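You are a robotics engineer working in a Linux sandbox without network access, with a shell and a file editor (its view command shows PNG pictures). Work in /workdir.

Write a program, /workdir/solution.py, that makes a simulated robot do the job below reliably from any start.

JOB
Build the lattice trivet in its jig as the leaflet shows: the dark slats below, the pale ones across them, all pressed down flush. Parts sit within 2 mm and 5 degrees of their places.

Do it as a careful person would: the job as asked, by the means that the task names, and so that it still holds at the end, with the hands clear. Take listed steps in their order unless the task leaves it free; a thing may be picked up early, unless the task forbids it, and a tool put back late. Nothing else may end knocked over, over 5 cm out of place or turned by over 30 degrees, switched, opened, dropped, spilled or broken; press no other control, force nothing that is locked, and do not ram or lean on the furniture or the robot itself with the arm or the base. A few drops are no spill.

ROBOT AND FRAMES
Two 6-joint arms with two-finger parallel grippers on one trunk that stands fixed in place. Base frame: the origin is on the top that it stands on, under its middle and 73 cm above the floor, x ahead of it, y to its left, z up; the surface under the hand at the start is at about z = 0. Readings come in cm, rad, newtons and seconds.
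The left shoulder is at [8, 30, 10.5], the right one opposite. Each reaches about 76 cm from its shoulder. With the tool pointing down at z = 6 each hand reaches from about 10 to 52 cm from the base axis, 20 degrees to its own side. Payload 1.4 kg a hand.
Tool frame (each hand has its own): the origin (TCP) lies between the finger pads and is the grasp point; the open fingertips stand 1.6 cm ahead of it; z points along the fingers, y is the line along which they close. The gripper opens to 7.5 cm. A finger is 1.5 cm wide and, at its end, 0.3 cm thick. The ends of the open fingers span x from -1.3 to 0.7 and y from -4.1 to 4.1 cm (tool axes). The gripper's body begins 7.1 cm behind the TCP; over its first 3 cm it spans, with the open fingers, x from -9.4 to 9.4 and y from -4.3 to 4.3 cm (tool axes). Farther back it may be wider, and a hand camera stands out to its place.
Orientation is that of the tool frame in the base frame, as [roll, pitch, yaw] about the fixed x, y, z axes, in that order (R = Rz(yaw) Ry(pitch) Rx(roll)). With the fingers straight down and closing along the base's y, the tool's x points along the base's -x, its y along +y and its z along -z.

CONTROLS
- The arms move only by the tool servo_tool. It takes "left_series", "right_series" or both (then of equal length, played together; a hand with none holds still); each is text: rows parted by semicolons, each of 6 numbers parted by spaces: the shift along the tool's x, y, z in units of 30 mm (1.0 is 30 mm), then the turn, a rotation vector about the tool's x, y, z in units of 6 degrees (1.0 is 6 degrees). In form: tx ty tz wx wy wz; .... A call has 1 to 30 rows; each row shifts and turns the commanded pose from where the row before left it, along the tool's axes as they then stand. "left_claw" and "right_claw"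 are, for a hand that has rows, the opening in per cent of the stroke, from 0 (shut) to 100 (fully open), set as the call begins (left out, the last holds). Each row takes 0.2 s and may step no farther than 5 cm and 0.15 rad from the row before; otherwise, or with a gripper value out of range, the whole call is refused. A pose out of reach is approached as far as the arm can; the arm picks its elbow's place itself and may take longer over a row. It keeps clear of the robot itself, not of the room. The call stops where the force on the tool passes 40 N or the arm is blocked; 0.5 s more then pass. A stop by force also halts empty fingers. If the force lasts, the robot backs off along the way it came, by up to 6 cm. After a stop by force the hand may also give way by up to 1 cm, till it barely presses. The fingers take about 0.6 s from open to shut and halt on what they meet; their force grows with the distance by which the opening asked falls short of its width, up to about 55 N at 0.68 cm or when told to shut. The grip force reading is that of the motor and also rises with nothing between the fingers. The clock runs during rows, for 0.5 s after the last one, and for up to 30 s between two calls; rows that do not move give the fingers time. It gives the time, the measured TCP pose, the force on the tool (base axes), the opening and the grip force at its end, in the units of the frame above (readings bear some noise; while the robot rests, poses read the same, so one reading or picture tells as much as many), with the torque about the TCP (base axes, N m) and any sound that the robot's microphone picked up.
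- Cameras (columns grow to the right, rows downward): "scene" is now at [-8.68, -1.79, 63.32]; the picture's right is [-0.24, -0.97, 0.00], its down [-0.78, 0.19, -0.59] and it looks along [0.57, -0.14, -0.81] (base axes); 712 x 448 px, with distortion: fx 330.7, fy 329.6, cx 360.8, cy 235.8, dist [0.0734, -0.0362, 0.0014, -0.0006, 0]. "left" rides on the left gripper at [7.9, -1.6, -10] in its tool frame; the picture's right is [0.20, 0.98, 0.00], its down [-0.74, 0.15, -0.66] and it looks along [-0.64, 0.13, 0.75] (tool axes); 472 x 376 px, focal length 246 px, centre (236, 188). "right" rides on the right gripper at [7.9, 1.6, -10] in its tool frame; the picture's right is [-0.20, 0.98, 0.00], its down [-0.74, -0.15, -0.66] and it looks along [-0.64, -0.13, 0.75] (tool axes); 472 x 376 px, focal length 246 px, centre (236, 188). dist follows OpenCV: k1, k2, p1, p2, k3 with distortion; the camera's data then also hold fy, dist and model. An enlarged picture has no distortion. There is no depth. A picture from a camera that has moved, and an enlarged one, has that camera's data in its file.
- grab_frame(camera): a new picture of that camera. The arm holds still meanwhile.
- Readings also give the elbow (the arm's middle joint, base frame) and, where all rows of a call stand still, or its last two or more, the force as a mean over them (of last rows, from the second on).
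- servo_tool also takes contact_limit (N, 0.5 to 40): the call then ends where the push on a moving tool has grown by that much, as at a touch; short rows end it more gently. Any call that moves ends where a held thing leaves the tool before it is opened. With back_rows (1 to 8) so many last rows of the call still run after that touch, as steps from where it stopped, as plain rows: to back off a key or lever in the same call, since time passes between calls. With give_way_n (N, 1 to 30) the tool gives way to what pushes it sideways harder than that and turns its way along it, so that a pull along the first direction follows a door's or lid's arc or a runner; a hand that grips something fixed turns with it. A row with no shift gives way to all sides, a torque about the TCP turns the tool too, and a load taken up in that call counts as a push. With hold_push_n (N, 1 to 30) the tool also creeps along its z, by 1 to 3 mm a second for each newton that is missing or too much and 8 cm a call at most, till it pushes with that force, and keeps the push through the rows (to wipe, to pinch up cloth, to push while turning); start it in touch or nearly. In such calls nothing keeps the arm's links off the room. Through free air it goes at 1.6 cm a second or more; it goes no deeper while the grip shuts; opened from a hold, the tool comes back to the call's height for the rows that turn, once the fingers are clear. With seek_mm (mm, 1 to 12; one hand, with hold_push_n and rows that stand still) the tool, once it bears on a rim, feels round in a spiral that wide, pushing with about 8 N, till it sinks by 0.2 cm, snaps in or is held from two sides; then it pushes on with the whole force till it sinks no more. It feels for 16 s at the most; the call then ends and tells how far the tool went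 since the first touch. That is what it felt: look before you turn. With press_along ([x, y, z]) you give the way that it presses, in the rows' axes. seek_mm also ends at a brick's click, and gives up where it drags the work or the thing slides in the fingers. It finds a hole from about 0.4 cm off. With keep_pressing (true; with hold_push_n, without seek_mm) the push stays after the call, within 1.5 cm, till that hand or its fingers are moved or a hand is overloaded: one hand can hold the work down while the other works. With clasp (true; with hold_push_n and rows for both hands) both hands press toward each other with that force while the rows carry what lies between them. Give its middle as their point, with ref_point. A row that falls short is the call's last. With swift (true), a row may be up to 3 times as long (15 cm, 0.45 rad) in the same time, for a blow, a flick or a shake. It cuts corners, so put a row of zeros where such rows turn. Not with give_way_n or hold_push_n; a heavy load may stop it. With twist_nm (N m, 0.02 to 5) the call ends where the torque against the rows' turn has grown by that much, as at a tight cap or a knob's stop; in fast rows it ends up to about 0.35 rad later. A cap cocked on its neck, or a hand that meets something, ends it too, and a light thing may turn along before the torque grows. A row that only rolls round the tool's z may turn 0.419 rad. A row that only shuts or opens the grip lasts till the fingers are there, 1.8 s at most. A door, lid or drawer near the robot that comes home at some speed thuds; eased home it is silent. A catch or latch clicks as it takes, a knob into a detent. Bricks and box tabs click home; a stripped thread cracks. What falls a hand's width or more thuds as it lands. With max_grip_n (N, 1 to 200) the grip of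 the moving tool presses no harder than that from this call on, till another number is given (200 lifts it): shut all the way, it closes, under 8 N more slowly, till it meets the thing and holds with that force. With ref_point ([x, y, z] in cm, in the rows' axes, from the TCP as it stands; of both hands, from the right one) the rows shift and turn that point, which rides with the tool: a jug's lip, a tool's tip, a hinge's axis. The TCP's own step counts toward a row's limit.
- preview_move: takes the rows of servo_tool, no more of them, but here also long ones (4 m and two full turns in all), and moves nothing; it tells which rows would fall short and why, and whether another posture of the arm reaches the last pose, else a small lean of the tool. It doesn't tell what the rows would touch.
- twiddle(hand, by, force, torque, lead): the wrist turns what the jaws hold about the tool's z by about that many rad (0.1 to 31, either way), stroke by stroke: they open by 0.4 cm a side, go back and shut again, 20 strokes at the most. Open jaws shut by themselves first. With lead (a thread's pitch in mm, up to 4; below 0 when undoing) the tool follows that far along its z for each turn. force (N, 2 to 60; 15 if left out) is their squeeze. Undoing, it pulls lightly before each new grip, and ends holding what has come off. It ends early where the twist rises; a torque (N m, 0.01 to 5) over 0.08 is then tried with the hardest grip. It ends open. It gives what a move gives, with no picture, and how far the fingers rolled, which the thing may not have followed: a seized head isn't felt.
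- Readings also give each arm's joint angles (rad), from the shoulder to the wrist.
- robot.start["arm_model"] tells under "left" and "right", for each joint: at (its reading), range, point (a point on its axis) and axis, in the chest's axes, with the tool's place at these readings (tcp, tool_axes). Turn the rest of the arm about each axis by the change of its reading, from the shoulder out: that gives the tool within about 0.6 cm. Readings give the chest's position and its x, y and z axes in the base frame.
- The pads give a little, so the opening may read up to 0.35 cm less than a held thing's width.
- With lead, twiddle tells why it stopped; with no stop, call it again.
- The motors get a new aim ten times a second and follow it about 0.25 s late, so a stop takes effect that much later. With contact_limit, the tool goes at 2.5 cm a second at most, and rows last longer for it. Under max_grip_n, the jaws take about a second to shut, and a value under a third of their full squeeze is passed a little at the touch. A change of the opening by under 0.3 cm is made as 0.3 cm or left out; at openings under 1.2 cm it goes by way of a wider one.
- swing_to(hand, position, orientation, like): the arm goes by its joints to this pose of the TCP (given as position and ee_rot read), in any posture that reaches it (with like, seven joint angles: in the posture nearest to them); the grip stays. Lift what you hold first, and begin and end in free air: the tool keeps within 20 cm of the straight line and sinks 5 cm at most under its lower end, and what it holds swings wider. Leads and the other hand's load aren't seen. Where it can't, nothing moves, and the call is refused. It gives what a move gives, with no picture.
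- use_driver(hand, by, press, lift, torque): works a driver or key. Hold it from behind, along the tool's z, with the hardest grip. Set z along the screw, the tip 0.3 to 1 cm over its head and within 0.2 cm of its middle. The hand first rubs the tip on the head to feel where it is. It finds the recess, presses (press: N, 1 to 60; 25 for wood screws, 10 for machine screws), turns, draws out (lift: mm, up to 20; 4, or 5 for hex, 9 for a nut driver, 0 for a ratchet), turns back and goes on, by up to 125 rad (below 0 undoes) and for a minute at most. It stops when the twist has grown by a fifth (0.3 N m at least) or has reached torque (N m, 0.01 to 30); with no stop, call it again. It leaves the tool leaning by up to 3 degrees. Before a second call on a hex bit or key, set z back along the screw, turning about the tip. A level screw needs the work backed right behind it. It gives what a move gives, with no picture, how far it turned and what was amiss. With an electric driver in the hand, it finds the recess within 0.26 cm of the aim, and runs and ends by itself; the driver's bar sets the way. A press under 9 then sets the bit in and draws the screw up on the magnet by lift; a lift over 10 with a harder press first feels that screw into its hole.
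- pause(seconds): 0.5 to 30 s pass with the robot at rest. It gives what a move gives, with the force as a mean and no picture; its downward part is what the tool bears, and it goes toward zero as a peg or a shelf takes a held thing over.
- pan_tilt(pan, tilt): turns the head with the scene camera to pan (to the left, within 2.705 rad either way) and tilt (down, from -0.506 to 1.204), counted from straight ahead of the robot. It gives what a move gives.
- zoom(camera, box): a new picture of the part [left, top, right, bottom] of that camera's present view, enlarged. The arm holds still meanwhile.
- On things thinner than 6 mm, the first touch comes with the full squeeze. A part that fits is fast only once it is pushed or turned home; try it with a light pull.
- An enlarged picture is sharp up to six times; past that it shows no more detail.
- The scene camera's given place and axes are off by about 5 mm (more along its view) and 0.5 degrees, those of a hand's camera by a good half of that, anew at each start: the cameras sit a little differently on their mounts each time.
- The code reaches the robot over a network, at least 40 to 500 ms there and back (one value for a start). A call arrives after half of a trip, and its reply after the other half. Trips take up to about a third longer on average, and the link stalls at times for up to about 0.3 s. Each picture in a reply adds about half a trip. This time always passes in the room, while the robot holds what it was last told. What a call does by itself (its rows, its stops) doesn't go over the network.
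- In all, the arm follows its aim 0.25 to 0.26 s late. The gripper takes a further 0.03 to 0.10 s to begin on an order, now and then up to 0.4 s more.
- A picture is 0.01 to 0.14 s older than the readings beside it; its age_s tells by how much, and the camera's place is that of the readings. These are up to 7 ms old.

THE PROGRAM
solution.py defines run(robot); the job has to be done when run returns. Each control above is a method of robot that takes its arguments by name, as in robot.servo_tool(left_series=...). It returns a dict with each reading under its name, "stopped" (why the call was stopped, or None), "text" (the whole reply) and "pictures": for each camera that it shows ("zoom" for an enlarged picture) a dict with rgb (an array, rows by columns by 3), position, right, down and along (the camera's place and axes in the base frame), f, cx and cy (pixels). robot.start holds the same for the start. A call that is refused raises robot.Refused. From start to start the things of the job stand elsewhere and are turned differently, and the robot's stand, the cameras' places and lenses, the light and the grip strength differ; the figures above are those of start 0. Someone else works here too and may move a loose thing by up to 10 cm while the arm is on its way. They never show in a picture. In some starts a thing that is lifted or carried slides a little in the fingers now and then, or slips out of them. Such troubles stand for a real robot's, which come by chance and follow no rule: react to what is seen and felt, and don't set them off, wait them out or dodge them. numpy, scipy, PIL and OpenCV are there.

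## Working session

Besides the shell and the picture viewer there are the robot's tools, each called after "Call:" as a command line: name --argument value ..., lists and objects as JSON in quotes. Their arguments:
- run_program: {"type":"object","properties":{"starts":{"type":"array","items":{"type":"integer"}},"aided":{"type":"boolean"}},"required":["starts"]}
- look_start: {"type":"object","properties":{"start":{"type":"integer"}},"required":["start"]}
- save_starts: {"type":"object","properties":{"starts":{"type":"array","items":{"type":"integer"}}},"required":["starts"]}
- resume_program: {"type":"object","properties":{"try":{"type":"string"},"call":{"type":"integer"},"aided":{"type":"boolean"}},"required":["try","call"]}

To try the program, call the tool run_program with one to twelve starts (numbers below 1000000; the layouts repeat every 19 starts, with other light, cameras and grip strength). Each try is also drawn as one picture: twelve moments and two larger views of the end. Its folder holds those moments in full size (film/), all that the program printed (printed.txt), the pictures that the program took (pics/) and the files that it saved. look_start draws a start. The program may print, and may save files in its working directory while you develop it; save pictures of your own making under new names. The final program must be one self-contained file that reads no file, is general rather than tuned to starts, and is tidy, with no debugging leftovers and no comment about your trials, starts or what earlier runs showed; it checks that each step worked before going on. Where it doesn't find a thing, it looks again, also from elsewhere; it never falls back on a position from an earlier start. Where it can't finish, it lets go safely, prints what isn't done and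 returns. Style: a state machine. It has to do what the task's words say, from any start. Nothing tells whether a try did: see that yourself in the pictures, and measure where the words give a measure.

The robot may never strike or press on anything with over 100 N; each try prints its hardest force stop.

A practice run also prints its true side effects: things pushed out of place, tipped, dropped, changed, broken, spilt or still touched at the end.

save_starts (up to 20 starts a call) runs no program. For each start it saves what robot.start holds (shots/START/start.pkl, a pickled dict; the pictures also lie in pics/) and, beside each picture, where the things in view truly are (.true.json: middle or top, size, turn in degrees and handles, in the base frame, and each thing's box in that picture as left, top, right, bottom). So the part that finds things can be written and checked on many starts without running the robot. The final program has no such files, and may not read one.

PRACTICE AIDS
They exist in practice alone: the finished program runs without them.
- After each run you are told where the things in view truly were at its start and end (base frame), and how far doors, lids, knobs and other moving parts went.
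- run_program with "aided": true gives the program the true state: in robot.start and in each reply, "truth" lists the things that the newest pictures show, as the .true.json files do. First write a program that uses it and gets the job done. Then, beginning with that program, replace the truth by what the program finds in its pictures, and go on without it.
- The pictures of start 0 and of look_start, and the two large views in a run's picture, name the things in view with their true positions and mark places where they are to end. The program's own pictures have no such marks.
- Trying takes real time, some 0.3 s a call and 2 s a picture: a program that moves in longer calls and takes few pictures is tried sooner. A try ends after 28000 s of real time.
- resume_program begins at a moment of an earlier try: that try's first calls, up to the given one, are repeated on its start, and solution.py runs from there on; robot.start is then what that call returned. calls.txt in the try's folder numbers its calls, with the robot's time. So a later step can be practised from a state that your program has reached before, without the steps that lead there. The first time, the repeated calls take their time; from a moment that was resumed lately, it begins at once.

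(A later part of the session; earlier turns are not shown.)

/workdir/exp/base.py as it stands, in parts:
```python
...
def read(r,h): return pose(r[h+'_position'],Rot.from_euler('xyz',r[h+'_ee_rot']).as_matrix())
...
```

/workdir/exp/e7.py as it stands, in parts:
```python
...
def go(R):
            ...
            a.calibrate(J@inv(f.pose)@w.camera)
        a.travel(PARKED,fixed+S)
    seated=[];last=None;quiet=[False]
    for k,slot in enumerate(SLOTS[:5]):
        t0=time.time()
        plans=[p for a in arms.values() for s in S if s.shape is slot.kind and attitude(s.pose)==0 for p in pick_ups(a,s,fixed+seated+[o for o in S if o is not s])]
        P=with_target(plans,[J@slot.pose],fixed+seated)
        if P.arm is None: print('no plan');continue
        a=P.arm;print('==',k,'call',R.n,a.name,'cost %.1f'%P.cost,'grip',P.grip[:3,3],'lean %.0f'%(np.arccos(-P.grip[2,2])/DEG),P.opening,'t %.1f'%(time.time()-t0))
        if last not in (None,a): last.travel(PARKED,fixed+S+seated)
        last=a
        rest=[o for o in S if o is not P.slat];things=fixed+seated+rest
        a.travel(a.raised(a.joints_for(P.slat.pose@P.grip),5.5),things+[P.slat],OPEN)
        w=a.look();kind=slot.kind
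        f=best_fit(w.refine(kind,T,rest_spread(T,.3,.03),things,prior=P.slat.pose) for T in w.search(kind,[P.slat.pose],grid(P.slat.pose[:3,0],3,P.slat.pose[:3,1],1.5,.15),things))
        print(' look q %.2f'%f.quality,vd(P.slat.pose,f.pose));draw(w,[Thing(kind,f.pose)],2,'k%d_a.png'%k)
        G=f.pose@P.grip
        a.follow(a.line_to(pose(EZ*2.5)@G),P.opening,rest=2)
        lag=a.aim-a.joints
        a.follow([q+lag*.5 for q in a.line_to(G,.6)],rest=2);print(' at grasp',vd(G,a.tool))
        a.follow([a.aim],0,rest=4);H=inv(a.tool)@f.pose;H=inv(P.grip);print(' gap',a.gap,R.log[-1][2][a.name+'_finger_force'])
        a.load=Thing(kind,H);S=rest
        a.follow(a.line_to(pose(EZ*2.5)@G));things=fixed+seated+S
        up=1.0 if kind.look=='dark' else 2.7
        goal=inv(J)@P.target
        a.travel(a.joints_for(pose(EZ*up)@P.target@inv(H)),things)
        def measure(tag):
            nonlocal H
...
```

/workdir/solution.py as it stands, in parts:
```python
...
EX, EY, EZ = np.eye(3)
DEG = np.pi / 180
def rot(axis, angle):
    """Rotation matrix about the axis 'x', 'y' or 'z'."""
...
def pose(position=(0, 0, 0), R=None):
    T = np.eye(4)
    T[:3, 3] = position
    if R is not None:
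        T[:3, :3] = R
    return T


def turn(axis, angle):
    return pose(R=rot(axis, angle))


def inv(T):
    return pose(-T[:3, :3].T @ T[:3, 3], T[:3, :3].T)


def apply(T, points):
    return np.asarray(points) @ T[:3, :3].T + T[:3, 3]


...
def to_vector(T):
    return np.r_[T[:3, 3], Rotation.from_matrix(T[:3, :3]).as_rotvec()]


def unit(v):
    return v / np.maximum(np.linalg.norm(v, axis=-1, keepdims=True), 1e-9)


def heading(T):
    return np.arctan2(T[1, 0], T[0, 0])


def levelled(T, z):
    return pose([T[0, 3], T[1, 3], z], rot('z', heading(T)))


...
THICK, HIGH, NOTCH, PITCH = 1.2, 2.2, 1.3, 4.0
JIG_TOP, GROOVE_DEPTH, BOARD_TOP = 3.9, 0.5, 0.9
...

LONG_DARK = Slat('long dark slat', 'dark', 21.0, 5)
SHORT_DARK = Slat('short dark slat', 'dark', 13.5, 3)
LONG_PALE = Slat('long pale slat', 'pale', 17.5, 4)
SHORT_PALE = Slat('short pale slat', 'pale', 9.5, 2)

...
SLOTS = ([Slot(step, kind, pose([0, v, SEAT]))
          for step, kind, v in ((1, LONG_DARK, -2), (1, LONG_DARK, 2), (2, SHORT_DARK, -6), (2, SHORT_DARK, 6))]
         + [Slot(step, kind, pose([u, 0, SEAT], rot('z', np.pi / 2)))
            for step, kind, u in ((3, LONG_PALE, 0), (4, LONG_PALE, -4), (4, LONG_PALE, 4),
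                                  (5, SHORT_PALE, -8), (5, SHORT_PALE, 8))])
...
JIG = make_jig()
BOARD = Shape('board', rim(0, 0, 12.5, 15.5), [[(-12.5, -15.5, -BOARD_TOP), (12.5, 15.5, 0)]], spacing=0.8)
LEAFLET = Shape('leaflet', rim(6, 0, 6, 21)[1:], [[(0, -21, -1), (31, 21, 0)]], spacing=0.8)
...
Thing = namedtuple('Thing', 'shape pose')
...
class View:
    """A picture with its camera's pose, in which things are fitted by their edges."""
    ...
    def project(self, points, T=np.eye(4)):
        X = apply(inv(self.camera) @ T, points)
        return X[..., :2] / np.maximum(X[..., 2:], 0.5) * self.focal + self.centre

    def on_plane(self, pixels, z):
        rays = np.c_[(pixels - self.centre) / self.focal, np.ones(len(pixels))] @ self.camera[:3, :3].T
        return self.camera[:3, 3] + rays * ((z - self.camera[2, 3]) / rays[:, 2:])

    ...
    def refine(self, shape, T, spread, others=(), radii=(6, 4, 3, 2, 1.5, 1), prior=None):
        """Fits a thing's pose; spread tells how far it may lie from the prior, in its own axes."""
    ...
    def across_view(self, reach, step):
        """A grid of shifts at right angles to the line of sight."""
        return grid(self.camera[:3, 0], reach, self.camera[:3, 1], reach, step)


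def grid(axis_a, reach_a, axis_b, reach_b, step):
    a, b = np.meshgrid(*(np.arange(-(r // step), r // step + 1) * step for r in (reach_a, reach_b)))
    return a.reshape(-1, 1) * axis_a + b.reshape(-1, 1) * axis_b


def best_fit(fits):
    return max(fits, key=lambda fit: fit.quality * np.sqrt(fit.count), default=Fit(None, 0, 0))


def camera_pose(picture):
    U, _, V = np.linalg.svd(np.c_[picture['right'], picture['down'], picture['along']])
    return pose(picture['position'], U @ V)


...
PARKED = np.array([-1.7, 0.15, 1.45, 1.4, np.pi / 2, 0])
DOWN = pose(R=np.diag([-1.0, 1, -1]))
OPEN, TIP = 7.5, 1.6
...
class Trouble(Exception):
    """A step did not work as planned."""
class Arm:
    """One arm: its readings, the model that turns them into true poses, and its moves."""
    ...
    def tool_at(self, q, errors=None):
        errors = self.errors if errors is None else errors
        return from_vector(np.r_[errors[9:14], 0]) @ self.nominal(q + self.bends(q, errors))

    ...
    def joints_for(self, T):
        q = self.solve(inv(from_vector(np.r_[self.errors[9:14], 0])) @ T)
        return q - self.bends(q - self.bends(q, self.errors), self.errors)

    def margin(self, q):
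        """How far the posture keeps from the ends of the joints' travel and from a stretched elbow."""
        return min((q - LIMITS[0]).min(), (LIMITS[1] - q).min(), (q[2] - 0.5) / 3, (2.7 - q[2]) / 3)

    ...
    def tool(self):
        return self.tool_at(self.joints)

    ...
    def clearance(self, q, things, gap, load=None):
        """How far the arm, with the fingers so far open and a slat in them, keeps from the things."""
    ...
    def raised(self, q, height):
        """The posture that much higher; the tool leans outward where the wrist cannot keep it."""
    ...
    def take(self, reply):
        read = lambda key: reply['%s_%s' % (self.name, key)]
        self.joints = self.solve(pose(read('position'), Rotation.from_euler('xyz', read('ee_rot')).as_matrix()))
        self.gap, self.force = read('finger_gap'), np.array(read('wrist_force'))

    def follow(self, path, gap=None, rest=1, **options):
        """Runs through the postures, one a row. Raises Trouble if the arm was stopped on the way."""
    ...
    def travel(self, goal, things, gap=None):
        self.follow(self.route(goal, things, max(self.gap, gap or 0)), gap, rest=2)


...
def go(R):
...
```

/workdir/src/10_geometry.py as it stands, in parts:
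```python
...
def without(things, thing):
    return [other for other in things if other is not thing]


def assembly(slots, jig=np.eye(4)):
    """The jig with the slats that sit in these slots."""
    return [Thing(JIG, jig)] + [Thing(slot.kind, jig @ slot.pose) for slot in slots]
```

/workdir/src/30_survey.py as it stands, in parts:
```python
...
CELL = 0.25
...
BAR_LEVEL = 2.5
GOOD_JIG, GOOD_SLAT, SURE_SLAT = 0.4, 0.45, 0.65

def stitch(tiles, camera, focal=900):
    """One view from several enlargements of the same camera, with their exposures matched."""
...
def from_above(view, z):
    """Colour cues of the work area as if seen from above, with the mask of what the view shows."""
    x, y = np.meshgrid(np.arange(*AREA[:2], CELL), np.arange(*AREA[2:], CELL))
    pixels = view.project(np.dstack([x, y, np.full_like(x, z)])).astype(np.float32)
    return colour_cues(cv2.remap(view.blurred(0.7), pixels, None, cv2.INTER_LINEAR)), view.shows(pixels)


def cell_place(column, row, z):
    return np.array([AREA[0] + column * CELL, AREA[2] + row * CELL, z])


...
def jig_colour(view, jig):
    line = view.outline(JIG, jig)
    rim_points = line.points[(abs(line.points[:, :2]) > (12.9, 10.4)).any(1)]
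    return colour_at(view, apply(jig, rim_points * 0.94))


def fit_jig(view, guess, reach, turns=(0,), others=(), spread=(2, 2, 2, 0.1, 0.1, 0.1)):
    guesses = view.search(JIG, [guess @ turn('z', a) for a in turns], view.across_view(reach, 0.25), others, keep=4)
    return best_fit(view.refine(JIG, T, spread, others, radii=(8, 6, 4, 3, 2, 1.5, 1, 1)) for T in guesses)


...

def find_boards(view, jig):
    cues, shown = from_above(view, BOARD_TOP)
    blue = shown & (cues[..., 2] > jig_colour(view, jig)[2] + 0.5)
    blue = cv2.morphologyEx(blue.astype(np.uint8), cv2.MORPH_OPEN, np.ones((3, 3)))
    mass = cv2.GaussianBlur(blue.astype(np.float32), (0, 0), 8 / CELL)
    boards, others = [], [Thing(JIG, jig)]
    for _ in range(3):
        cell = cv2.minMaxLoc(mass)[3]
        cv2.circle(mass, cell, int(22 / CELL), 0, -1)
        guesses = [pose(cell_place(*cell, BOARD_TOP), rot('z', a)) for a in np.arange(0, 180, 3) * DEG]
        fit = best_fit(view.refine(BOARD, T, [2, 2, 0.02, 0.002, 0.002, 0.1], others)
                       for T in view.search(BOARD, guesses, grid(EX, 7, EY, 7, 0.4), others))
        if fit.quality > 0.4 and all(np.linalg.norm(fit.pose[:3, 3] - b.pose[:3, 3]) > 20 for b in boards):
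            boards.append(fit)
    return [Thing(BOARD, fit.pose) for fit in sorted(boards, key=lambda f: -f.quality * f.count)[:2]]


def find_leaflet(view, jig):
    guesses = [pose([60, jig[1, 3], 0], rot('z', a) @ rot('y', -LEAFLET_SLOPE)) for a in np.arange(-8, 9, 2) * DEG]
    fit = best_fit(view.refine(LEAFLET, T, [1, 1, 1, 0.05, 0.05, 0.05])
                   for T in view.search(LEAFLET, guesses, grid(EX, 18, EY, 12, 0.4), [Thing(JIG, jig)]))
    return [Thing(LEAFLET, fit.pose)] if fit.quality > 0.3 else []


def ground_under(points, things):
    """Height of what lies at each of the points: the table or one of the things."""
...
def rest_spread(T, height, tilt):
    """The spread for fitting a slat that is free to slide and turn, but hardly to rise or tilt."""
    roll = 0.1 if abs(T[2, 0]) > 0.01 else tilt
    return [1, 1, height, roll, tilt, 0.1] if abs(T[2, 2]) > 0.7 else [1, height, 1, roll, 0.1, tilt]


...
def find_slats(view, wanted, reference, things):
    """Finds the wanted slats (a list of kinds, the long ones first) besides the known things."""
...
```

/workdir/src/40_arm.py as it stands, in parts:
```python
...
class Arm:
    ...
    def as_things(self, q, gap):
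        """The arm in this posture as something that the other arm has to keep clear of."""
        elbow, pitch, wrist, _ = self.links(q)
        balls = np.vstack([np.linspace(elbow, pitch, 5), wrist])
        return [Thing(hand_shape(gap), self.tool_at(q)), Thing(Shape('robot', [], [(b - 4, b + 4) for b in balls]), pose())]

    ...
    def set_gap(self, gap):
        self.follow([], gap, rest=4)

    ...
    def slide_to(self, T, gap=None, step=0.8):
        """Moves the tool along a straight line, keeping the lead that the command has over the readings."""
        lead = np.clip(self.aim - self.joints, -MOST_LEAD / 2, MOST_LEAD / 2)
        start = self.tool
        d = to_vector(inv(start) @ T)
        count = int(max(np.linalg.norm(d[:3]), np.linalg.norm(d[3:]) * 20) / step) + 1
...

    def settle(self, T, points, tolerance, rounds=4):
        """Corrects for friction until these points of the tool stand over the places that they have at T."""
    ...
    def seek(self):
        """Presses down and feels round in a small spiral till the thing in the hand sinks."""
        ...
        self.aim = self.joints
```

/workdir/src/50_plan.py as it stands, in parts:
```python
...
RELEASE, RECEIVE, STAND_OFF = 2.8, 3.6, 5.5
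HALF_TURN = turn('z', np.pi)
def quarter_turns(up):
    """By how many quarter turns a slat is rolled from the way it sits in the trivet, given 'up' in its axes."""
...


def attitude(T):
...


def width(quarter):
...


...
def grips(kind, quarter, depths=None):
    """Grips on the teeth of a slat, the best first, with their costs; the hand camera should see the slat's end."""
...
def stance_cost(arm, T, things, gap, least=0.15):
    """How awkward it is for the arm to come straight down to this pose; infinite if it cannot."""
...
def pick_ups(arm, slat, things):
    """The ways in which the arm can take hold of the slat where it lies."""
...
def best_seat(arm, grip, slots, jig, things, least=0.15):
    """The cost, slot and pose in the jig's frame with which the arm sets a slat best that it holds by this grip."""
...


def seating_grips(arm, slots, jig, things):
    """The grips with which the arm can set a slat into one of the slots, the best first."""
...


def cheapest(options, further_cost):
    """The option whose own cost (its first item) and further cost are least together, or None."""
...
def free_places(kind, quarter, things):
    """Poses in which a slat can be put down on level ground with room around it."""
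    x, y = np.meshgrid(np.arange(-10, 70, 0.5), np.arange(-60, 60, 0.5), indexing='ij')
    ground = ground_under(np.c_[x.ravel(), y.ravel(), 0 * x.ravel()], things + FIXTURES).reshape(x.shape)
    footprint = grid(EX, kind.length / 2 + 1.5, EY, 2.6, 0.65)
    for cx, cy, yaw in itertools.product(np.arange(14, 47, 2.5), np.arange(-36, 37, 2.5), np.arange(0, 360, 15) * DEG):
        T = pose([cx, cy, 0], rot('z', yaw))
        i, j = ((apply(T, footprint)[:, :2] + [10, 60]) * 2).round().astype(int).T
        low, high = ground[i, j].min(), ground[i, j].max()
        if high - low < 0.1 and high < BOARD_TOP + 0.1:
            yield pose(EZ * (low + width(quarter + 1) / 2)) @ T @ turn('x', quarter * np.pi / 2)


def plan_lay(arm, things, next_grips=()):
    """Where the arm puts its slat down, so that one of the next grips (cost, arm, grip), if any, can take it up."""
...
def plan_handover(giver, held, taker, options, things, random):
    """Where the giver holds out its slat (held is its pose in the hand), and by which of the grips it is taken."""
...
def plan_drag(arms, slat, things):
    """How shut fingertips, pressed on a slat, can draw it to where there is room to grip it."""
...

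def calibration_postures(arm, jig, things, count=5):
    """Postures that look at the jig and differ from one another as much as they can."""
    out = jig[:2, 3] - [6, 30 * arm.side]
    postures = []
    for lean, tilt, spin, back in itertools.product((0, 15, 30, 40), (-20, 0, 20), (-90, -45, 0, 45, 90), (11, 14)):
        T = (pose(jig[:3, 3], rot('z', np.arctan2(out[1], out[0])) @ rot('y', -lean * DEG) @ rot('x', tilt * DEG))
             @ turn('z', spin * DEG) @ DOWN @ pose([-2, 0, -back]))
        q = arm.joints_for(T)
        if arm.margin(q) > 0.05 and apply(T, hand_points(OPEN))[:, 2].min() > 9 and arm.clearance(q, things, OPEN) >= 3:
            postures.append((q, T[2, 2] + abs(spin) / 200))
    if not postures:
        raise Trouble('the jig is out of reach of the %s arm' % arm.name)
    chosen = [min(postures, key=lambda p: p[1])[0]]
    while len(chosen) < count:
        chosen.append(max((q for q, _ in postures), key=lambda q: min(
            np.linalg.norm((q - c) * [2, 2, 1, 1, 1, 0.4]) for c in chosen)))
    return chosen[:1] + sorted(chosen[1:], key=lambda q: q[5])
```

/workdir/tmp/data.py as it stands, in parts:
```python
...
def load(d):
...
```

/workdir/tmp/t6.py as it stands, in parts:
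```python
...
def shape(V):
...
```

```bash
cd /workdir && python - <<'E'
p='src/50_plan.py';s=open(p).read()
s=s.replace("itertools.product(np.arange(14, 47, 2.5), np.arange(-36, 37, 2.5), np.arange(0, 360, 15) * DEG)","itertools.product(range(15, 46, 3), range(-33, 34, 3), np.arange(0, 360, 20) * DEG)")
s=s.replace('''def calibration_postures(''','''def search_postures(arm, things):
    """Postures from which the hand camera looks over the table on its side."""
    for azimuth, out in itertools.product(np.arange(-60, 91, 30) * DEG, (20, 34)):
        R = rot('z', -arm.side * azimuth)
        q = arm.joints_for(pose([6, 30 * arm.side, 14] + out * R[:, 0], R @ rot('y', -10 * DEG)) @ DOWN)
        if arm.margin(q) > 0.02 and arm.clearance(q, things, OPEN) >= 3:
            yield q


def calibration_postures(''')
open(p,'w').write(s)

p='src/30_survey.py';s=open(p).read()
a=s.index("def fit_jig(");b=s.index("def find_boards(")
s=s[:a]+'''def fit_jig(view, guess, reach, turns=(0,), seated=(), others=(), spread=(2, 2, 2, 0.1, 0.1, 0.1), keep=4):
    """Fits the jig, together with the slats that sit in it, near a guessed pose."""
    whole = assembly(seated)
    guesses = view.search(whole, [guess @ turn('z', a) for a in turns], view.across_view(reach, 0.25), others, keep=keep)
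    return best_fit(view.refine(whole, T, spread, others, radii=(8, 6, 4, 3, 2, 1.5, 1, 1)) for T in guesses)


def find_jig(view, seated=()):
    """The jig is the one large yellowish thing in the work area."""
    cues, shown = from_above(view, JIG_TOP)
    cues -= np.median(cues[shown], axis=0)
    yellow = shown & (cues[..., 2] < -0.12) & (cues[..., 1] < 0.15)
    mass = cv2.GaussianBlur(yellow.astype(np.float32), (0, 0), 6 / CELL)
    return fit_jig(view, pose(cell_place(*cv2.minMaxLoc(mass)[3], JIG_TOP)), 6, np.arange(0, 180, 4) * DEG, seated)


'''+s[b:]
s+='''def fit_lying(view, slat, things):
    """Fits a slat near the place where it was last seen to lie."""
    kind, T = slat
    guesses = [pose(T[:3, 3], rot('z', a * DEG) @ T[:3, :3]) for a in (-3, 0, 3)]
    guesses = view.search(kind, guesses, grid(T[:3, 0], 10, rot('z', heading(T)) @ EY, 1.5, 0.15), things, keep=4)
    return best_fit(view.refine(kind, G, rest_spread(G, 0.3, 0.03), things) for G in guesses)


def fit_held(view, slat, tool):
    """Fits the slat in a hand: it may have slid and turned between the pads, but stays parallel to them."""
    kind, T = slat
    axes = abs(T[:3, :3].T @ tool[:3, :3])
    firm, free = (np.r_[axes @ [shift, 0.05, shift], axes @ [0.01, pitch, 0.008]] for shift, pitch in ((0.3, 0.004), (0.6, 0.08)))
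    steady = view.refine(kind, T, firm)
    guesses = [tool @ turn('y', a * DEG) @ inv(tool) @ T for a in range(-24, 25, 6)]
    guesses = view.search(kind, guesses, grid(tool[:3, 0], 4.5, tool[:3, 2], 1.2, 0.15))
    slid = best_fit(view.refine(kind, G, free) for G in guesses)
    return slid if slid.quality > steady.quality + 0.04 else steady


def fit_slot(view, slot, jig, others):
    """Fits a slat in or just above its slot."""
    T = jig @ slot.pose
    guesses = view.search(slot.kind, [T], grid(T[:3, 0], 0.5, EZ, 2.3, 0.15) , others)
    return best_fit(view.refine(slot.kind, G, [0.15, 0.1, 0.4, 0.02, 0.02, 0.01], others, radii=(4, 3, 2, 1.5, 1))
                    for G in guesses + [T])


def end_offsets(kind, T, place):
    """How far the ends of a slat at T lie from those of one at the place: along, across and above."""
    ends = np.outer([-0.5, 0.5], EX * kind.length)
    return apply(inv(place) @ T, ends) - ends


def is_seated(fit, slot, jig):
    if fit.quality < GOOD_SLAT:
        return False
    offsets = end_offsets(slot.kind, fit.pose, jig @ slot.pose)
    return abs(offsets[:, :2]).max() < 0.3 and offsets[:, 2].mean() < 0.22 and offsets[:, 2].max() < 0.4


class Head:
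    """The scene camera; its pose is corrected once, by the jig standing level on the table."""

    PANS = (0.05, 0.45, -0.35)

    def __init__(self, robot):
        self.robot, self.correction = robot, None

    def look(self, pan):
        """A sharp view of the work area, put together from enlargements."""
        self.robot.pan_tilt(pan=pan, tilt=0.97)
        picture = self.robot.grab_frame(camera='scene')['pictures']['scene']
        whole, tiles = View(picture, camera_pose(picture)), []
        for xs, ys in itertools.product(((8, 36), (32, 62)), ((-62, -18), (-22, 24), (20, 66))):
            pixels = whole.project(list(itertools.product(xs, ys, (0, 5))))
            box = np.clip([pixels.min(0), pixels.max(0)], 0, whole.hidden.shape[::-1]).astype(int)
            if np.ptp(box, axis=0).min() > 40:
                tiles.append(self.robot.zoom(camera='scene', box=box.ravel().tolist())['pictures']['zoom'])
        return stitch(tiles, camera_pose(tiles[0]) @ (pose() if self.correction is None else self.correction))

    def level(self, view, jig):
        """Corrects the view so that the jig, as fitted in it, stands on the table; returns its pose."""
        if self.correction is None:
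            true = levelled(jig, JIG_TOP)
            self.correction = inv(view.camera) @ true @ inv(jig) @ view.camera
        else:
            true = levelled(pose(view.on_plane(view.project(jig[None, :3, 3]), JIG_TOP)[0], jig[:3, :3]), JIG_TOP)
        view.camera = true @ inv(jig) @ view.camera
        return true


'''
s=s.replace("0.15) , others","0.15), others")
open(p,'w').write(s)
E
cat > src/60_job.py <<'E'
# --------------------------------------------------------- the state machine

PATIENCE = 25


class Job:
    """Each state is a method that does one step, checks it and returns the next state."""

    def __init__(self, robot):
        self.robot, self.head = robot, Head(robot)
        self.arms = [Arm(robot, 'left'), Arm(robot, 'right')]
        self.random = np.random.default_rng(0)
        self.jig, self.furniture, self.loose, self.seated = None, [], [], []
        self.arm = self.plan = None
        self.surveyed = False
        self.setbacks = self.failures = 0

    def run(self):
        state = self.unfold
        while state:
            dbg(self, '>', state.__name__)  #D
            try:
                state = state()
            except (Trouble, self.robot.Refused) as trouble:
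                print('Setback in state %s: %s' % (state.__name__, trouble))
                self.setbacks += 1
                self.failures += 1
                state = self.recover if self.setbacks < PATIENCE else self.give_up if state != self.give_up else None
        missing = [slot.kind.name for slot in SLOTS if slot not in self.seated]
        print('Not done, still to be set: ' + ', '.join(missing) if missing else 'The trivet is built.')

    # What is known.

    def things(self, but=None):
        return without(assembly(self.seated, self.jig) + self.furniture + self.loose, but)

    def next_slots(self):
        """The empty slots of the leaflet's earliest unfinished step."""
        empty = [slot for slot in SLOTS if slot not in self.seated]
        return [slot for slot in empty if slot.step == empty[0].step]

    def unseen(self):
        """The kinds of the slats that are neither seated, nor in a hand, nor known to lie somewhere."""
        kinds = [slot.kind for slot in SLOTS if slot not in self.seated]
        for slat in self.loose + [arm.load for arm in self.arms if arm.load]:
            if slat.shape in kinds:
                kinds.remove(slat.shape)
        return kinds

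    def is_astray(self, slat):
        """Whether a slat lies on the jig or on another slat."""
        below = [Thing(JIG, self.jig)] + [s for s in without(self.loose, slat) if s.pose[2, 3] < slat.pose[2, 3] - 0.3]
        line = apply(slat.pose, np.linspace(-0.48, 0.48, 40)[:, None] * slat.shape.length * EX)
        return (ground_under(line, below) > 0).any()

    def other(self, arm):
        return without(self.arms, arm)[0]

    def jitter(self):
        """A random cost that grows with each failure in a row, so that another way gets its turn."""
        return self.random.uniform(0, min(self.failures, 4) * 0.7)

    # Small steps shared by the states.

    def park(self, arm):
        if abs(arm.aim - PARKED).max() > 0.1:
            other = self.other(arm)
            things = (self.things() if self.jig is not None else []) + other.as_things(other.joints, other.gap)
            if other.load:
                things.append(Thing(other.load.shape, other.tool @ other.load.pose))
            arm.travel(PARKED, things)

    def take_turn(self, arm):
        self.park(self.other(arm))
        self.arm, self.surveyed = arm, False
        return arm

    def grasp(self, arm, slat):
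        """Shuts the fingers on a slat that lies between them."""
        held = inv(arm.tool) @ slat.pose
        quarter = quarter_turns(-held[2, :3])
        arm.set_gap(0)
        dbg(self, 'gap', arm.gap, 'held', held[:3, 3])  #D
        if not -0.4 < arm.gap - width(quarter) < 0.15:
            raise Trouble('the fingers did not close on the %s as they should' % slat.shape.name)
        along = unit(held[:3, 0] * [1, 0, 1])
        across = EY * np.sign(held[1, 1 + quarter % 2])
        R = np.c_[along, np.cross(across, along), across] if quarter % 2 else np.c_[along, across, np.cross(along, across)]
        arm.load = Thing(slat.shape, pose(held[:3, 3] * [1, 0, 1], R))

    def regard_load(self, arm):
        """Looks how the slat sits in the hand; returns the view and the slat's pose."""
        view, kind = arm.look(), arm.load.shape
        fit = fit_held(view, Thing(kind, arm.tool @ arm.load.pose), arm.tool)
        dbg(self, 'held q %.2f/%d' % (fit.quality, fit.count), vd(arm.tool @ arm.load.pose, fit.pose), view=view, things=[Thing(kind, fit.pose)])  #D
        if fit.quality < GOOD_HELD:
            raise Trouble('the %s is not seen in the %s hand' % (kind.name, arm.name))
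        arm.load = Thing(kind, inv(arm.tool) @ fit.pose)
        return view, Thing(kind, fit.pose)

    def regard_jig(self, view, guess, slat, reach):
        """The jig's pose as this hand's camera sees it."""
        fit = fit_jig(view, guess, reach, seated=self.seated, others=[slat] + self.loose,
                      spread=(0.5, 0.5, 0.3, 0.01, 0.01, 0.03), keep=1)
        dbg(self, 'jig q %.2f/%d' % (fit.quality, fit.count), fit.pose is not None and vd(self.jig, fit.pose), view=view, things=fit.pose is not None and assembly(self.seated, fit.pose) + [slat])  #D
        if fit.quality < GOOD_JIG:
            raise Trouble('the jig is not where it was')
        return fit.pose

    def let_go(self, arm, gap):
        """Opens the fingers without pressing, and lifts the hand off."""
        arm.follow([arm.joints], gap, rest=3)
        arm.load = None
        arm.slide_to(pose(EZ * 2.5) @ arm.tool)

    # The states.

    def unfold(self):
        for arm in self.arms:
            arm.follow([arm.raised(arm.aim, 5), PARKED])
        return self.survey

    def survey(self):
        """With both arms out of the way, finds everything anew with the head camera."""
        for arm in self.arms:
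            self.park(arm)
        for pan in np.roll(Head.PANS, -(self.failures // 3)):
            view = self.head.look(float(pan))
            fit = find_jig(view, self.seated)
            if fit.quality > GOOD_JIG:
                break
        else:
            raise Trouble('the jig is not to be seen')
        jig = self.head.level(view, fit.pose)
        dbg(self, 'survey jig q %.2f' % fit.quality, self.jig is not None and vd(self.jig, jig))  #D
        self.jig = jig if self.jig is None or jig[:3, 0] @ self.jig[:3, 0] > 0 else jig @ HALF_TURN
        self.furniture, self.loose = find_boards(view, self.jig) + find_leaflet(view, self.jig), []
        self.inspect(view)
        self.loose += find_slats(view, self.unseen(), jig_colour(view, self.jig), self.things())
        dbg(self, 'survey', len(self.furniture), len(self.seated), [(s.shape.name, s.pose[:3, 3], attitude(s.pose)) for s in self.loose], view=view, things=self.things())  #D
        self.surveyed = True
        return self.calibrate

    def inspect(self, view):
        """Checks the slats of the upper layer; those that do not sit flush count as loose again."""
        for slot in [s for s in self.seated if s.kind.look == self.seated[-1].kind.look]:
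            fit = fit_slot(view, slot, self.jig, assembly(without(self.seated, slot), self.jig))
            dbg(self, 'inspect', SLOTS.index(slot), 'q %.2f' % fit.quality, fit.pose is not None and end_offsets(slot.kind, fit.pose, self.jig @ slot.pose).ravel())  #D
            if not is_seated(fit, slot, self.jig):
                print('A %s does not sit in its place.' % slot.kind.name)
                self.seated.remove(slot)
                if fit.quality > GOOD_SLAT:
                    self.loose.append(Thing(slot.kind, fit.pose))

    def calibrate(self):
        """Each hand looks at the jig from several sides, to learn where its readings put it wrong."""
        for arm in self.arms:
            if len(arm.sightings) >= 4:
                continue
            for q in calibration_postures(self.take_turn(arm), self.jig, self.things()):
                arm.travel(q, self.things(), OPEN)
                view = arm.look()
                reach, turns = (2.5, (-2, 0, 2)) if arm.sightings else (5, (-6, -3, 0, 3, 6))
                fit = fit_jig(view, self.jig, reach, np.array(turns) * DEG, others=self.loose)
                dbg(self, 'calib q %.2f' % fit.quality, fit.pose is not None and vd(view.camera, self.jig @ inv(fit.pose) @ view.camera))  #D
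                if fit.quality > GOOD_JIG:
                    arm.reference = jig_colour(view, fit.pose)
                    arm.calibrate(self.jig @ inv(fit.pose) @ view.camera)
            if len(arm.sightings) < 4:
                arm.sightings.clear()
                raise Trouble('the %s hand does not see the jig' % arm.name)
        return self.choose

    def choose(self):
        """Decides which slat is taken next, by which hand and how."""
        for arm in self.arms:
            if arm.load:
                self.take_turn(arm)
                return self.deliver
        slots = self.next_slots()
        if not self.surveyed and (not slots or slots[0].step == 3):
            return self.survey
        if not slots:
            return None
        astray = sorted(filter(self.is_astray, self.loose), key=lambda slat: slat.pose[2, 3])
        slats = astray[-1:] or [slat for slat in self.loose if slat.shape is slots[0].kind]
        if not slats:
            return self.search if self.surveyed else self.survey
        picks = [pick._replace(cost=pick.cost + self.jitter())
                 for slat in slats for arm in self.arms for pick in pick_ups(arm, slat, self.things(slat))]
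        upright = [pick for pick in picks if attitude(pick.slat.pose) == 0]
        fixed = assembly(self.seated, self.jig) + self.furniture
        self.plan = (cheapest(upright, lambda pick: best_seat(
            pick.arm, pick.grip, [s for s in slots if s.kind is pick.slat.shape], self.jig, fixed)[0])
            or cheapest(upright, lambda pick: 0) or self.pick_for_handover(picks) or cheapest(picks, lambda pick: 0))
        if self.plan:
            dbg(self, 'plan', self.plan.arm.name, self.plan.slat.shape.name, 'att', attitude(self.plan.slat.pose), 'cost %.1f' % self.plan.cost, 'grip', self.plan.grip[:3, 3], self.plan.grip[:3, 2], self.plan.opening)  #D
            return self.pick
        for slat in slats:
            self.plan = plan_drag(self.arms, slat, self.things(slat))
            if self.plan:
                return self.drag
        raise Trouble('no hand can get at the %s' % slats[0].shape.name)

    def receiving_grips(self, taker, kind):
        slots = [slot for slot in self.next_slots() if slot.kind is kind]
        direct = slots and seating_grips(taker, slots, self.jig, assembly(self.seated, self.jig) + self.furniture)
        return direct + [(cost + 6, grip) for cost, grip in grips(kind, 0, (1.2,))]

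    def pick_for_handover(self, picks):
        """The best of the picks that leaves the other hand room to take the slat over."""
        options = {}
        for pick in sorted(picks, key=lambda p: p.cost + 0.5 * abs(abs(p.grip[0, 3]) - 5))[:30]:
            taker, kind = self.other(pick.arm), pick.slat.shape
            if taker not in options:
                options[taker] = self.receiving_grips(taker, kind)
            if plan_handover(pick.arm, Thing(kind, inv(pick.grip)), taker, options[taker], self.things(), self.random):
                return pick
        return None

    def search(self):
        """Looks with the hand cameras for a slat that the head camera does not show."""
        kind = self.next_slots()[0].kind
        for arm in self.arms:
            for q in search_postures(self.take_turn(arm), self.things()):
                arm.travel(q, self.things(), OPEN)
                self.loose += find_slats(arm.look(), self.unseen(), arm.reference, self.things())
                if any(slat.shape is kind for slat in self.loose):
                    return self.choose
        self.setbacks += 5
        raise Trouble('a %s is nowhere to be seen' % kind.name)

    def look_from_above(self, arm, slat, grip):
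        """Brings the hand over a lying slat and returns the slat's pose as its camera sees it."""
        arm.travel(arm.raised(arm.joints_for(slat.pose @ grip), STAND_OFF), self.things(), OPEN)
        view = arm.look()
        fit = fit_lying(view, slat, self.things(slat))
        dbg(self, 'lying q %.2f/%d' % (fit.quality, fit.count), fit.pose is not None and vd(slat.pose, fit.pose), view=view, things=[Thing(slat.shape, fit.pose)])  #D
        if fit.quality < GOOD_SLAT or abs(end_offsets(slat.shape, fit.pose, slat.pose)).max() > 1.5:
            raise Trouble('the %s is not where it was' % slat.shape.name)
        return fit.pose

    def pick(self):
        _, arm, slat, grip, opening = self.plan
        seen = self.look_from_above(self.take_turn(arm), slat, grip)
        goal = seen @ grip
        above = pose(EZ * 1.8) @ goal
        arm.slide_to(above, opening)
        arm.settle(above, [EZ * TIP], 0.12)
        arm.slide_to(goal)
        if abs(arm.tool[2, 3] - goal[2, 3]) > 0.15:
            arm.settle(goal, [EZ * TIP], 0.04, rounds=1)
        dbg(self, 'at grasp', arm.tool[:3, 3] - goal[:3, 3], vd(goal, arm.tool))  #D
        if arm.tool[2, 3] > goal[2, 3] + 0.4:
            raise Trouble('the fingers did not get down beside the %s' % slat.shape.name)
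        self.grasp(arm, Thing(slat.shape, seen))
        self.loose = without(self.loose, slat)
        arm.slide_to(pose(EZ * 3) @ goal)
        return self.deliver

    def deliver(self):
        """Decides what becomes of the slat in the hand."""
        arm = self.arm
        slots = [slot for slot in self.next_slots() if slot.kind is arm.load.shape]
        if not slots or any(map(self.is_astray, self.loose)):
            return self.lay_down
        if arm.quarter:
            return self.hand_over
        _, *self.plan = best_seat(arm, inv(arm.load.pose), slots, self.jig, self.things(), least=0.02)
        return self.seat if _ < np.inf else self.lay_down

    def hand_over(self):
        """Turns a slat upright by passing it to the other hand, which takes it from its upper side."""
        giver, taker, things = self.arm, self.other(self.arm), self.things()
        kind = giver.load.shape
        plan = plan_handover(giver, giver.load, taker, self.receiving_grips(taker, kind), things, self.random)
        if not plan:
            self.failures += 1
            return self.lay_down
        giver.travel(giver.joints_for(plan.place @ inv(giver.load.pose)), things)
        before = giver.load.pose
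        _, slat = self.regard_load(giver)
        if abs(to_vector(inv(giver.load.pose) @ before) * [1, 1, 1, 5, 5, 5]).max() > 0.7:
            return self.hand_over
        in_the_way = giver.as_things(giver.joints, giver.gap)
        taker.travel(taker.joints_for(slat.pose @ plan.grip @ pose(-EZ * STAND_OFF)), things + in_the_way + [slat], OPEN)
        view = taker.look()
        guesses = view.search(kind, [slat.pose], view.across_view(1.8, 0.15), in_the_way)
        fit = best_fit(view.refine(kind, T, [0.6, 0.6, 0.4, 0.02, 0.02, 0.03], in_the_way) for T in guesses)
        dbg(self, 'offered q %.2f/%d' % (fit.quality, fit.count), fit.pose is not None and vd(slat.pose, fit.pose), view=view, things=[Thing(kind, fit.pose), Thing(kind, slat.pose)][:1] + in_the_way)  #D
        if fit.quality < GOOD_HELD:
            raise Trouble('the %s hand does not see the %s held out to it' % (taker.name, kind.name))
        goal = fit.pose @ plan.grip
        taker.slide_to(goal @ pose(-EZ * 2), RECEIVE)
        taker.slide_to(goal)
        taker.settle(goal, [EZ * TIP], 0.1, rounds=2)
        dbg(self, 'at take', vd(goal, taker.tool))  #D
        self.grasp(taker, Thing(kind, fit.pose))
        gap, giver.load, self.arm = giver.gap + 1.6, None, taker
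        giver.set_gap(gap)
        giver.slide_to(giver.tool @ pose(-EZ * STAND_OFF))
        self.park(giver)
        self.regard_load(taker)
        return self.deliver

    def seat(self):
        """Lines the slat up over its slot by the hand camera and presses it down; tries again if it sticks."""
        arm, (slot, place) = self.arm, self.plan
        hover = 0.9 if slot.kind.look == 'dark' else 2.6
        ends = np.outer([-0.5, 0.5], EX * slot.kind.length)

        def tool_for(height):
            return pose(EZ * height) @ jig @ place @ inv(arm.load.pose)

        def look(reach):
            view, slat = self.regard_load(arm)
            seen = self.regard_jig(view, jig, slat, reach)
            dbg(self, '   ERR', end_offsets(slot.kind, slat.pose, seen @ place).ravel(), 'lead', (arm.aim - arm.joints) / DEG, 'F', arm.force)  #D
            return seen, end_offsets(slot.kind, slat.pose, seen @ place)

        jig = self.jig
        arm.travel(arm.raised(arm.joints_for(tool_for(hover)), 4.5 - hover), self.things())
        jig, _ = look(2.5)
        for attempt in range(4):
            if stance_cost(arm, inv(jig @ inv(self.jig)) @ tool_for(0), self.things(), THICK, least=0.02) == np.inf:
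                return self.deliver if attempt == 0 else self.lay_down
            arm.slide_to(tool_for(hover))
            arm.settle(tool_for(hover), apply(arm.load.pose, ends), 0.15, rounds=1)
            jig, _ = look(0.8)
            arm.settle(tool_for(hover), apply(arm.load.pose, ends), 0.07, rounds=6)
            dbg(self, '   settled', end_offsets(slot.kind, arm.tool @ arm.load.pose, jig @ place).ravel())  #D
            arm.slide_to(tool_for(-0.8), step=0.35)
            if attempt and arm.tool[2, 3] > tool_for(0.25)[2, 3]:
                arm.seek()
            jig, offsets = look(0.8)
            if offsets[:, 2].mean() < 0.25 and abs(offsets[:, :2]).max() < 0.3:
                self.let_go(arm, RELEASE)
                self.plan = slot, jig
                return self.verify
            arm.slide_to(pose(EZ * (hover + 1.5 - offsets[:, 2].mean())) @ arm.tool)
        self.setbacks += 1
        self.failures += 1
        return self.lay_down

    def verify(self):
        """Looks whether the slat stayed in its place when the hand let go."""
        arm, (slot, jig) = self.arm, self.plan
        arm.follow([arm.raised(arm.aim, 3)], OPEN, rest=3)
        view = arm.look()
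        self.seated.append(slot)
        jig = self.regard_jig(view, jig, Thing(slot.kind, pose(-EZ * 50)), 0.8)
        fit = fit_slot(view, slot, jig, assembly(self.seated[:-1], jig))
        dbg(self, 'verify', SLOTS.index(slot), 'q %.2f' % fit.quality, fit.pose is not None and end_offsets(slot.kind, fit.pose, jig @ slot.pose).ravel(), view=view, things=[Thing(slot.kind, fit.pose)])  #D
        if not is_seated(fit, slot, jig):
            raise Trouble('the %s does not seem to sit flush' % slot.kind.name)
        self.failures = 0
        return self.choose

    def lay_down(self):
        """Puts the slat on free ground, where a hand that can seat it can take it up."""
        arm, things = self.arm, self.things()
        kind, quarter = arm.load.shape, arm.quarter
        slots = [slot for slot in self.next_slots() if slot.kind is kind]
        next_grips = [(cost + self.jitter(), taker, grip) for taker in self.arms if slots and not quarter
                      for cost, grip in seating_grips(taker, slots, self.jig, things)[:10]]
        place = plan_lay(arm, things, next_grips)
        if place is None:
            place = plan_lay(arm, things)
        if place is None:
            raise Trouble('there is no room to put the %s down' % kind.name)
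        dbg(self, 'lay at', place[:3, 3], heading(place) / DEG)  #D
        arm.travel(arm.raised(arm.joints_for(place @ inv(arm.load.pose)), 3), things)
        self.regard_load(arm)
        arm.slide_to(pose(-EZ * 0.4) @ place @ inv(arm.load.pose), step=0.5)
        self.let_go(arm, width(quarter) + 1.5)
        self.loose.append(Thing(kind, place))
        return self.choose

    def drag(self):
        """Draws a slat that lies too close to something into the open, with the fingertips on its top."""
        arm, slat, touch, shift = self.plan
        dbg(self, 'drag', arm.name, shift, touch[:3, 3])  #D
        goal = self.look_from_above(self.take_turn(arm), slat, touch) @ touch
        arm.slide_to(pose(EZ * 0.8) @ goal, 0)
        arm.settle(pose(EZ * 0.8) @ goal, [EZ * TIP], 0.1)
        pressed = pose(-EZ * 0.9) @ goal
        arm.slide_to(pressed, step=0.4)
        dbg(self, 'pressed', arm.tool[:3, 3] - goal[:3, 3], arm.force)  #D
        start = arm.tool_at(arm.aim)
        count = int(np.linalg.norm(shift) / 0.4)
        arm.follow(arm.joints_for(pose(shift * k / count) @ start) for k in range(count + 1))
        dbg(self, 'dragged', arm.tool[:3, 3] - goal[:3, 3], arm.force)  #D
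        arm.slide_to(pose(EZ * 3) @ arm.tool)
        self.loose = without(self.loose, slat) + [Thing(slat.shape, pose(shift) @ slat.pose)]
        self.setbacks += 1
        return self.survey

    def recover(self):
        """Feels what the hands still hold and draws them back from where they stand."""
        reply = self.robot.pause(seconds=1)
        for arm in self.arms:
            arm.take(reply)
            if arm.load and not -0.4 < arm.gap - width(arm.quarter) < 0.15:
                arm.load = None
        for arm in sorted(self.arms, key=lambda a: bool(a.load)):
            if abs(arm.aim - PARKED).max() > 0.1:
                if not arm.load:
                    arm.follow([arm.joints], min(arm.gap + 1.2, OPEN), rest=3)
                    arm.follow([arm.joints_for(arm.tool @ pose(-EZ * back)) for back in (1, 2, 3)])
                elif arm.tool[2, 3] < 10:
                    arm.follow([arm.raised(arm.joints, height) for height in (1, 2, 3)])
        return self.survey

    def give_up(self):
        """Puts down what the hands hold and moves them clear."""
        for arm in self.arms:
            if arm.load:
                self.take_turn(arm)
                self.lay_down()
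        for arm in self.arms:
            self.park(arm)
        return None


def run(robot):
    robot = Rec(robot)  #D
    try:  #D
        Job(robot).run()  #D
    finally:  #D
        robot.save()  #D
    return  #D
    Job(robot).run()
E
sed -i 's/^GOOD_JIG, GOOD_SLAT, SURE_SLAT = 0.4, 0.45, 0.65/GOOD_JIG, GOOD_HELD, GOOD_SLAT, SURE_SLAT = 0.4, 0.35, 0.45, 0.65/' src/30_survey.py
cat > src/90_rec.py <<'E'

import pickle, time
np.set_printoptions(precision=2,suppress=True,linewidth=250)
class Rec:
    def __init__(s,robot): s.r=robot;s.log=[('start',{},robot.start)];s.Refused=robot.Refused;s.start=robot.start;s.n=0;s.notes=[];s.out=open('debug.txt','w');s.t0=time.time()
    def __getattr__(s,n):
        def f(**k):
            r=getattr(s.r,n)(**k); s.n+=1; s.log.append((n,k,r))
            if r.get('stopped') or any('reach' in x or 'sound' in x or 'hear' in x for x in r): print(s.n,'REPLY',[l for l in r['text'].split('\n') if not l.startswith(('left_','right_','chest','head'))],file=s.out)
            return r
        return f
    def save(s): pickle.dump(s.log,open('log.pkl','wb'));pickle.dump(s.notes,open('notes.pkl','wb'));s.out.close()
def vd(A,B):
    d=to_vector(inv(A)@B); d[3:]/=DEG; return d
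NAMES={JIG:'JIG',BOARD:'BOARD',LEAFLET:'LEAFLET',LONG_DARK:'LONG_DARK',SHORT_DARK:'SHORT_DARK',LONG_PALE:'LONG_PALE',SHORT_PALE:'SHORT_PALE'}
def dbg(job,*a,view=None,things=None):
    R=job.robot
    if a[0]=='>': a=a+('t %.0f cpu %.0f'%(time.time()-R.t0,time.process_time()),)
    print(R.n,*[str(x).replace('array','') for x in a],file=R.out,flush=True)
    if view is not None:
        things=[t for t in things or [] if t.pose is not None]
        R.notes.append(dict(n=R.n,tag=a[0],camera=view.camera,hidden=np.packbits(view.hidden),things=[(NAMES.get(t.shape),t.pose) for t in things],jig=job.jig,seated=[SLOTS.index(s) for s in job.seated],
            loose=[(NAMES[t.shape],t.pose) for t in job.loose],furniture=[(NAMES[t.shape],t.pose) for t in job.furniture],tools=[x.tool for x in job.arms],loads=[x.load and x.load.pose for x in job.arms]))
def _tee(*a,**k):
    import builtins
    builtins.print(*a,**k)
E
cat > build.sh <<'E'
#!/bin/bash
cd /workdir
if [ "$1" = final ]; then cat src/[0-8]*.py | grep -v '  #D$' > solution.py; else cat src/*.py $1 > solution.py; fi
python -m py_compile solution.py && wc -l solution.py
E
chmod +x build.sh; python - <<'E'
p='/workdir/src/90_rec.py';s=open(p).read()
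s=s[:s.index('def _tee')]
open(p,'w').write(s)
p='/workdir/src/60_job.py';s=open(p).read()
s=s.replace("""                self.setbacks += 1
                self.failures += 1
                state = self.recover""","""                dbg(self, 'TROUBLE', trouble)  #D
                self.setbacks += 1
                self.failures += 1
                state = self.recover""")
open(p,'w').write(s)
E
./build.sh; python -m pyflakes solution.py 2>&1 | head
```

```text
1626 solution.py
python3.13: No module named pyflakes
```

```bash
cd /workdir && wc -l src/*.py && grep -c "^def \|^class " solution.py && grep "^def \|^class " solution.py | sort | uniq -d
```

```text
  187 src/10_geometry.py
  185 src/20_vision.py
  305 src/30_survey.py
  299 src/40_arm.py
  194 src/50_plan.py
  433 src/60_job.py
   23 src/90_rec.py
 1626 total
78
```

Call:
run_program --starts '[4,13]'

```text
start 4: the program ran to its end; ended at 1360 s after 636 calls; force stops 0; side effects: none; picture: runs/015_start4/film.png
truly, at the start (base frame, cm): trivet jig middle [38.0, 4.1, 2.0], turned -90.0 degrees; long walnut slat middle [36.7, 36.3, 2.0], turned -2.0 degrees; long walnut slat middle [47.1, 26.7, 2.0], turned -4.0 degrees; short walnut slat middle [32.3, 26.8, 2.0], turned -104.0 degrees; short walnut slat middle [47.7, 30.6, 2.0], turned 2.0 degrees; long maple slat middle [38.3, -16.8, 2.0], turned 6.0 degrees; long maple slat middle [38.1, -27.7, 2.0], turned -1.0 degrees; long maple slat middle [37.2, -32.4, 2.0], turned -2.0 degrees; short maple slat middle [38.0, -23.1, 2.0], turned -3.0 degrees; short maple slat middle [32.9, -39.2, 2.0], turned -151.0 degrees; dark slat board middle [38.6, 33.3, 0.5], turned -90.0 degrees; pale slat board middle [38.1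, -27.7, 0.5], turned -92.0 degrees; orange featherboard middle [38.4, 61.0, 0.7], turned 1.0 degrees; trivet leaflet middle [66.0, 1.2, 13.3], turned -92.0 degrees; new featherboard middle [38.4, 70.5, 0.7], turned -4.0 degrees
truly, at the end (base frame, cm): trivet jig middle [38.0, 4.1, 2.0], turned -90.0 degrees; long walnut slat middle [36.0, 4.1, 4.5], turned -90.0 degrees; long walnut slat middle [40.0, 4.1, 4.5], turned -90.0 degrees; short walnut slat middle [32.0, 4.1, 4.5], turned -90.0 degrees; short walnut slat middle [44.0, 4.1, 4.5], turned -90.0 degrees; long maple slat middle [38.3, -16.8, 2.0], turned 6.0 degrees; long maple slat middle [38.1, -27.7, 2.0], turned -1.0 degrees; long maple slat middle [38.1, 4.1, 4.5], turned 0.0 degrees; short maple slat middle [38.0, -23.1, 2.0], turned -3.0 degrees; short maple slat middle [32.9, -39.2, 2.0], turned -151.0 degrees; orange featherboard middle [38.4, 61.0, 0.7], turned 1.0 degrees; new featherboard middle [38.4, 70.5, 0.7], turned -4.0 degrees
Setback in state verify: the long dark slat does not seem to sit flush
A long dark slat does not sit in its place.
Setback in state verify: the long dark slat does not seem to sit flush
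Setback in state verify: the long dark slat does not seem to sit flush
Setback in state verify: the short dark slat does not seem to sit flush
Setback in state verify: the short dark slat does not seem to sit flush
Setback in state verify: the long pale slat does not seem to sit flush
A long pale slat does not sit in its place.
Setback in state pick: the fingers did not close on the long pale slat as they should
Setback in state pick: the fingers did not close on the long pale slat as they should
Setback in state pick: the fingers did not close on the long pale slat as they should
Setback in state pick: the fingers did not close on the long pale slat as they should
Setback in state pick: the fingers did not close on the long pale slat as they should
Setback in state pick: the fingers did not close on the long pale slat as they should
Setback in state pick: the fingers did not close on the long pale slat as they should
Setback in state pick: the fingers did not close on the long pale slat as they should
Setback in state pick: the fingers did not close on the long pale slat as they should
Setback in state pick: the fingers did not close on the long pale slat as they should
Setback in state pick: the fingers did not close on the long pale slat as they should
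Setback in state pick: the fingers did not close on the long pale slat as they should
Setback in state pick: the fingers did not close on the long pale slat as they should
Setback in state pick: the fingers did not close on the long pale slat as they should
Setback in state pick: the fingers did not close on the long pale slat as they should
Setback in state pick: the fingers did not close on the long pale slat as they should
Setback in state pick: the fingers did not close on the long pale slat as they should
Setback in state pick: the fingers did not close on the long pale slat as they should
Setback in state pick: the fingers did not close on the long pale slat as they should
Not done, still to be set: long pale slat, long pale slat, long pale slat, short pale slat, short pale slat

start 13: the program ran to its end; ended at 1910 s after 747 calls; force stops 0; side effects: none; picture: runs/015_start13/film.png
truly, at the start (base frame, cm): trivet jig middle [35.3, 7.2, 2.0], turned -84.0 degrees; long walnut slat middle [36.2, 47.0, 2.0], turned -170.0 degrees; long walnut slat middle [37.6, 33.3, 2.0], turned 177.0 degrees; short walnut slat middle [36.3, 37.3, 2.0], turned 4.0 degrees; short walnut slat middle [39.4, 25.3, 0.6], turned -180.0 degrees; long maple slat middle [38.3, -14.4, 2.0], turned 2.0 degrees; long maple slat middle [38.1, -20.7, 2.0], turned -20.0 degrees; long maple slat middle [32.5, -31.0, 2.0], turned 1.0 degrees; short maple slat middle [48.1, -9.5, 0.6], turned -177.0 degrees; short maple slat middle [44.4, -34.6, 2.0], turned -8.0 degrees; pale slat board middle [37.6, -24.0, 0.5], turned -90.0 degrees; dark slat board middle [36.2, 40.3, 0.5], turned -88.0 degrees; trivet leaflet middle [67.0, 5.6, 13.3], turned -87.0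 degrees; orange featherboard middle [38.4, 66.0, 0.7], turned 1.0 degrees
truly, at the end (base frame, cm): trivet jig middle [35.3, 7.2, 2.0], turned -84.0 degrees; long walnut slat middle [37.3, 7.4, 4.5], turned 96.0 degrees; long walnut slat middle [33.0, 7.0, 4.4], turned 96.0 degrees; short walnut slat middle [14.7, 11.9, 0.6], turned 0.0 degrees; short walnut slat middle [41.3, 7.9, 4.5], turned -84.0 degrees; long maple slat middle [38.3, -14.4, 2.0], turned 2.0 degrees; long maple slat middle [18.4, -3.4, 1.1], turned 80.0 degrees; long maple slat middle [32.5, -31.0, 2.0], turned 1.0 degrees; short maple slat middle [48.1, -9.5, 0.6], turned -177.0 degrees; short maple slat middle [44.4, -34.6, 2.0], turned -8.0 degrees; orange featherboard middle [38.4, 66.0, 0.7], turned 1.0 degrees; new featherboard middle [38.4, 75.5, 0.7], turned -4.0 degrees; dark slat board middle [36.2, 40.3, 0.5], turned -88.0 degrees
Setback in state verify: the long dark slat does not seem to sit flush
Setback in state verify: the long dark slat does not seem to sit flush
Setback in state verify: the short dark slat does not seem to sit flush
Setback in state verify: the short dark slat does not seem to sit flush
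Setback in state seat: the jig is not where it was
A long dark slat does not sit in its place.
A short dark slat does not sit in its place.
Setback in state pick: the long dark slat is not where it was
Setback in state search: a long dark slat is nowhere to be seen
Setback in state pick: the long dark slat is not where it was
Setback in state pick: the long dark slat is not where it was
Setback in state search: a long dark slat is nowhere to be seen
Setback in state pick: the long dark slat is not where it was
Setback in state pick: the long dark slat is not where it was
Setback in state pick: the long dark slat is not where it was
Setback in state recover: the left arm was stopped (left hand out of reach, approached as far as the arm can)
Setback in state pick: the long dark slat is not where it was
Not done, still to be set: long dark slat, short dark slat, long pale slat, long pale slat, long pale slat, short pale slat, short pale slat
```

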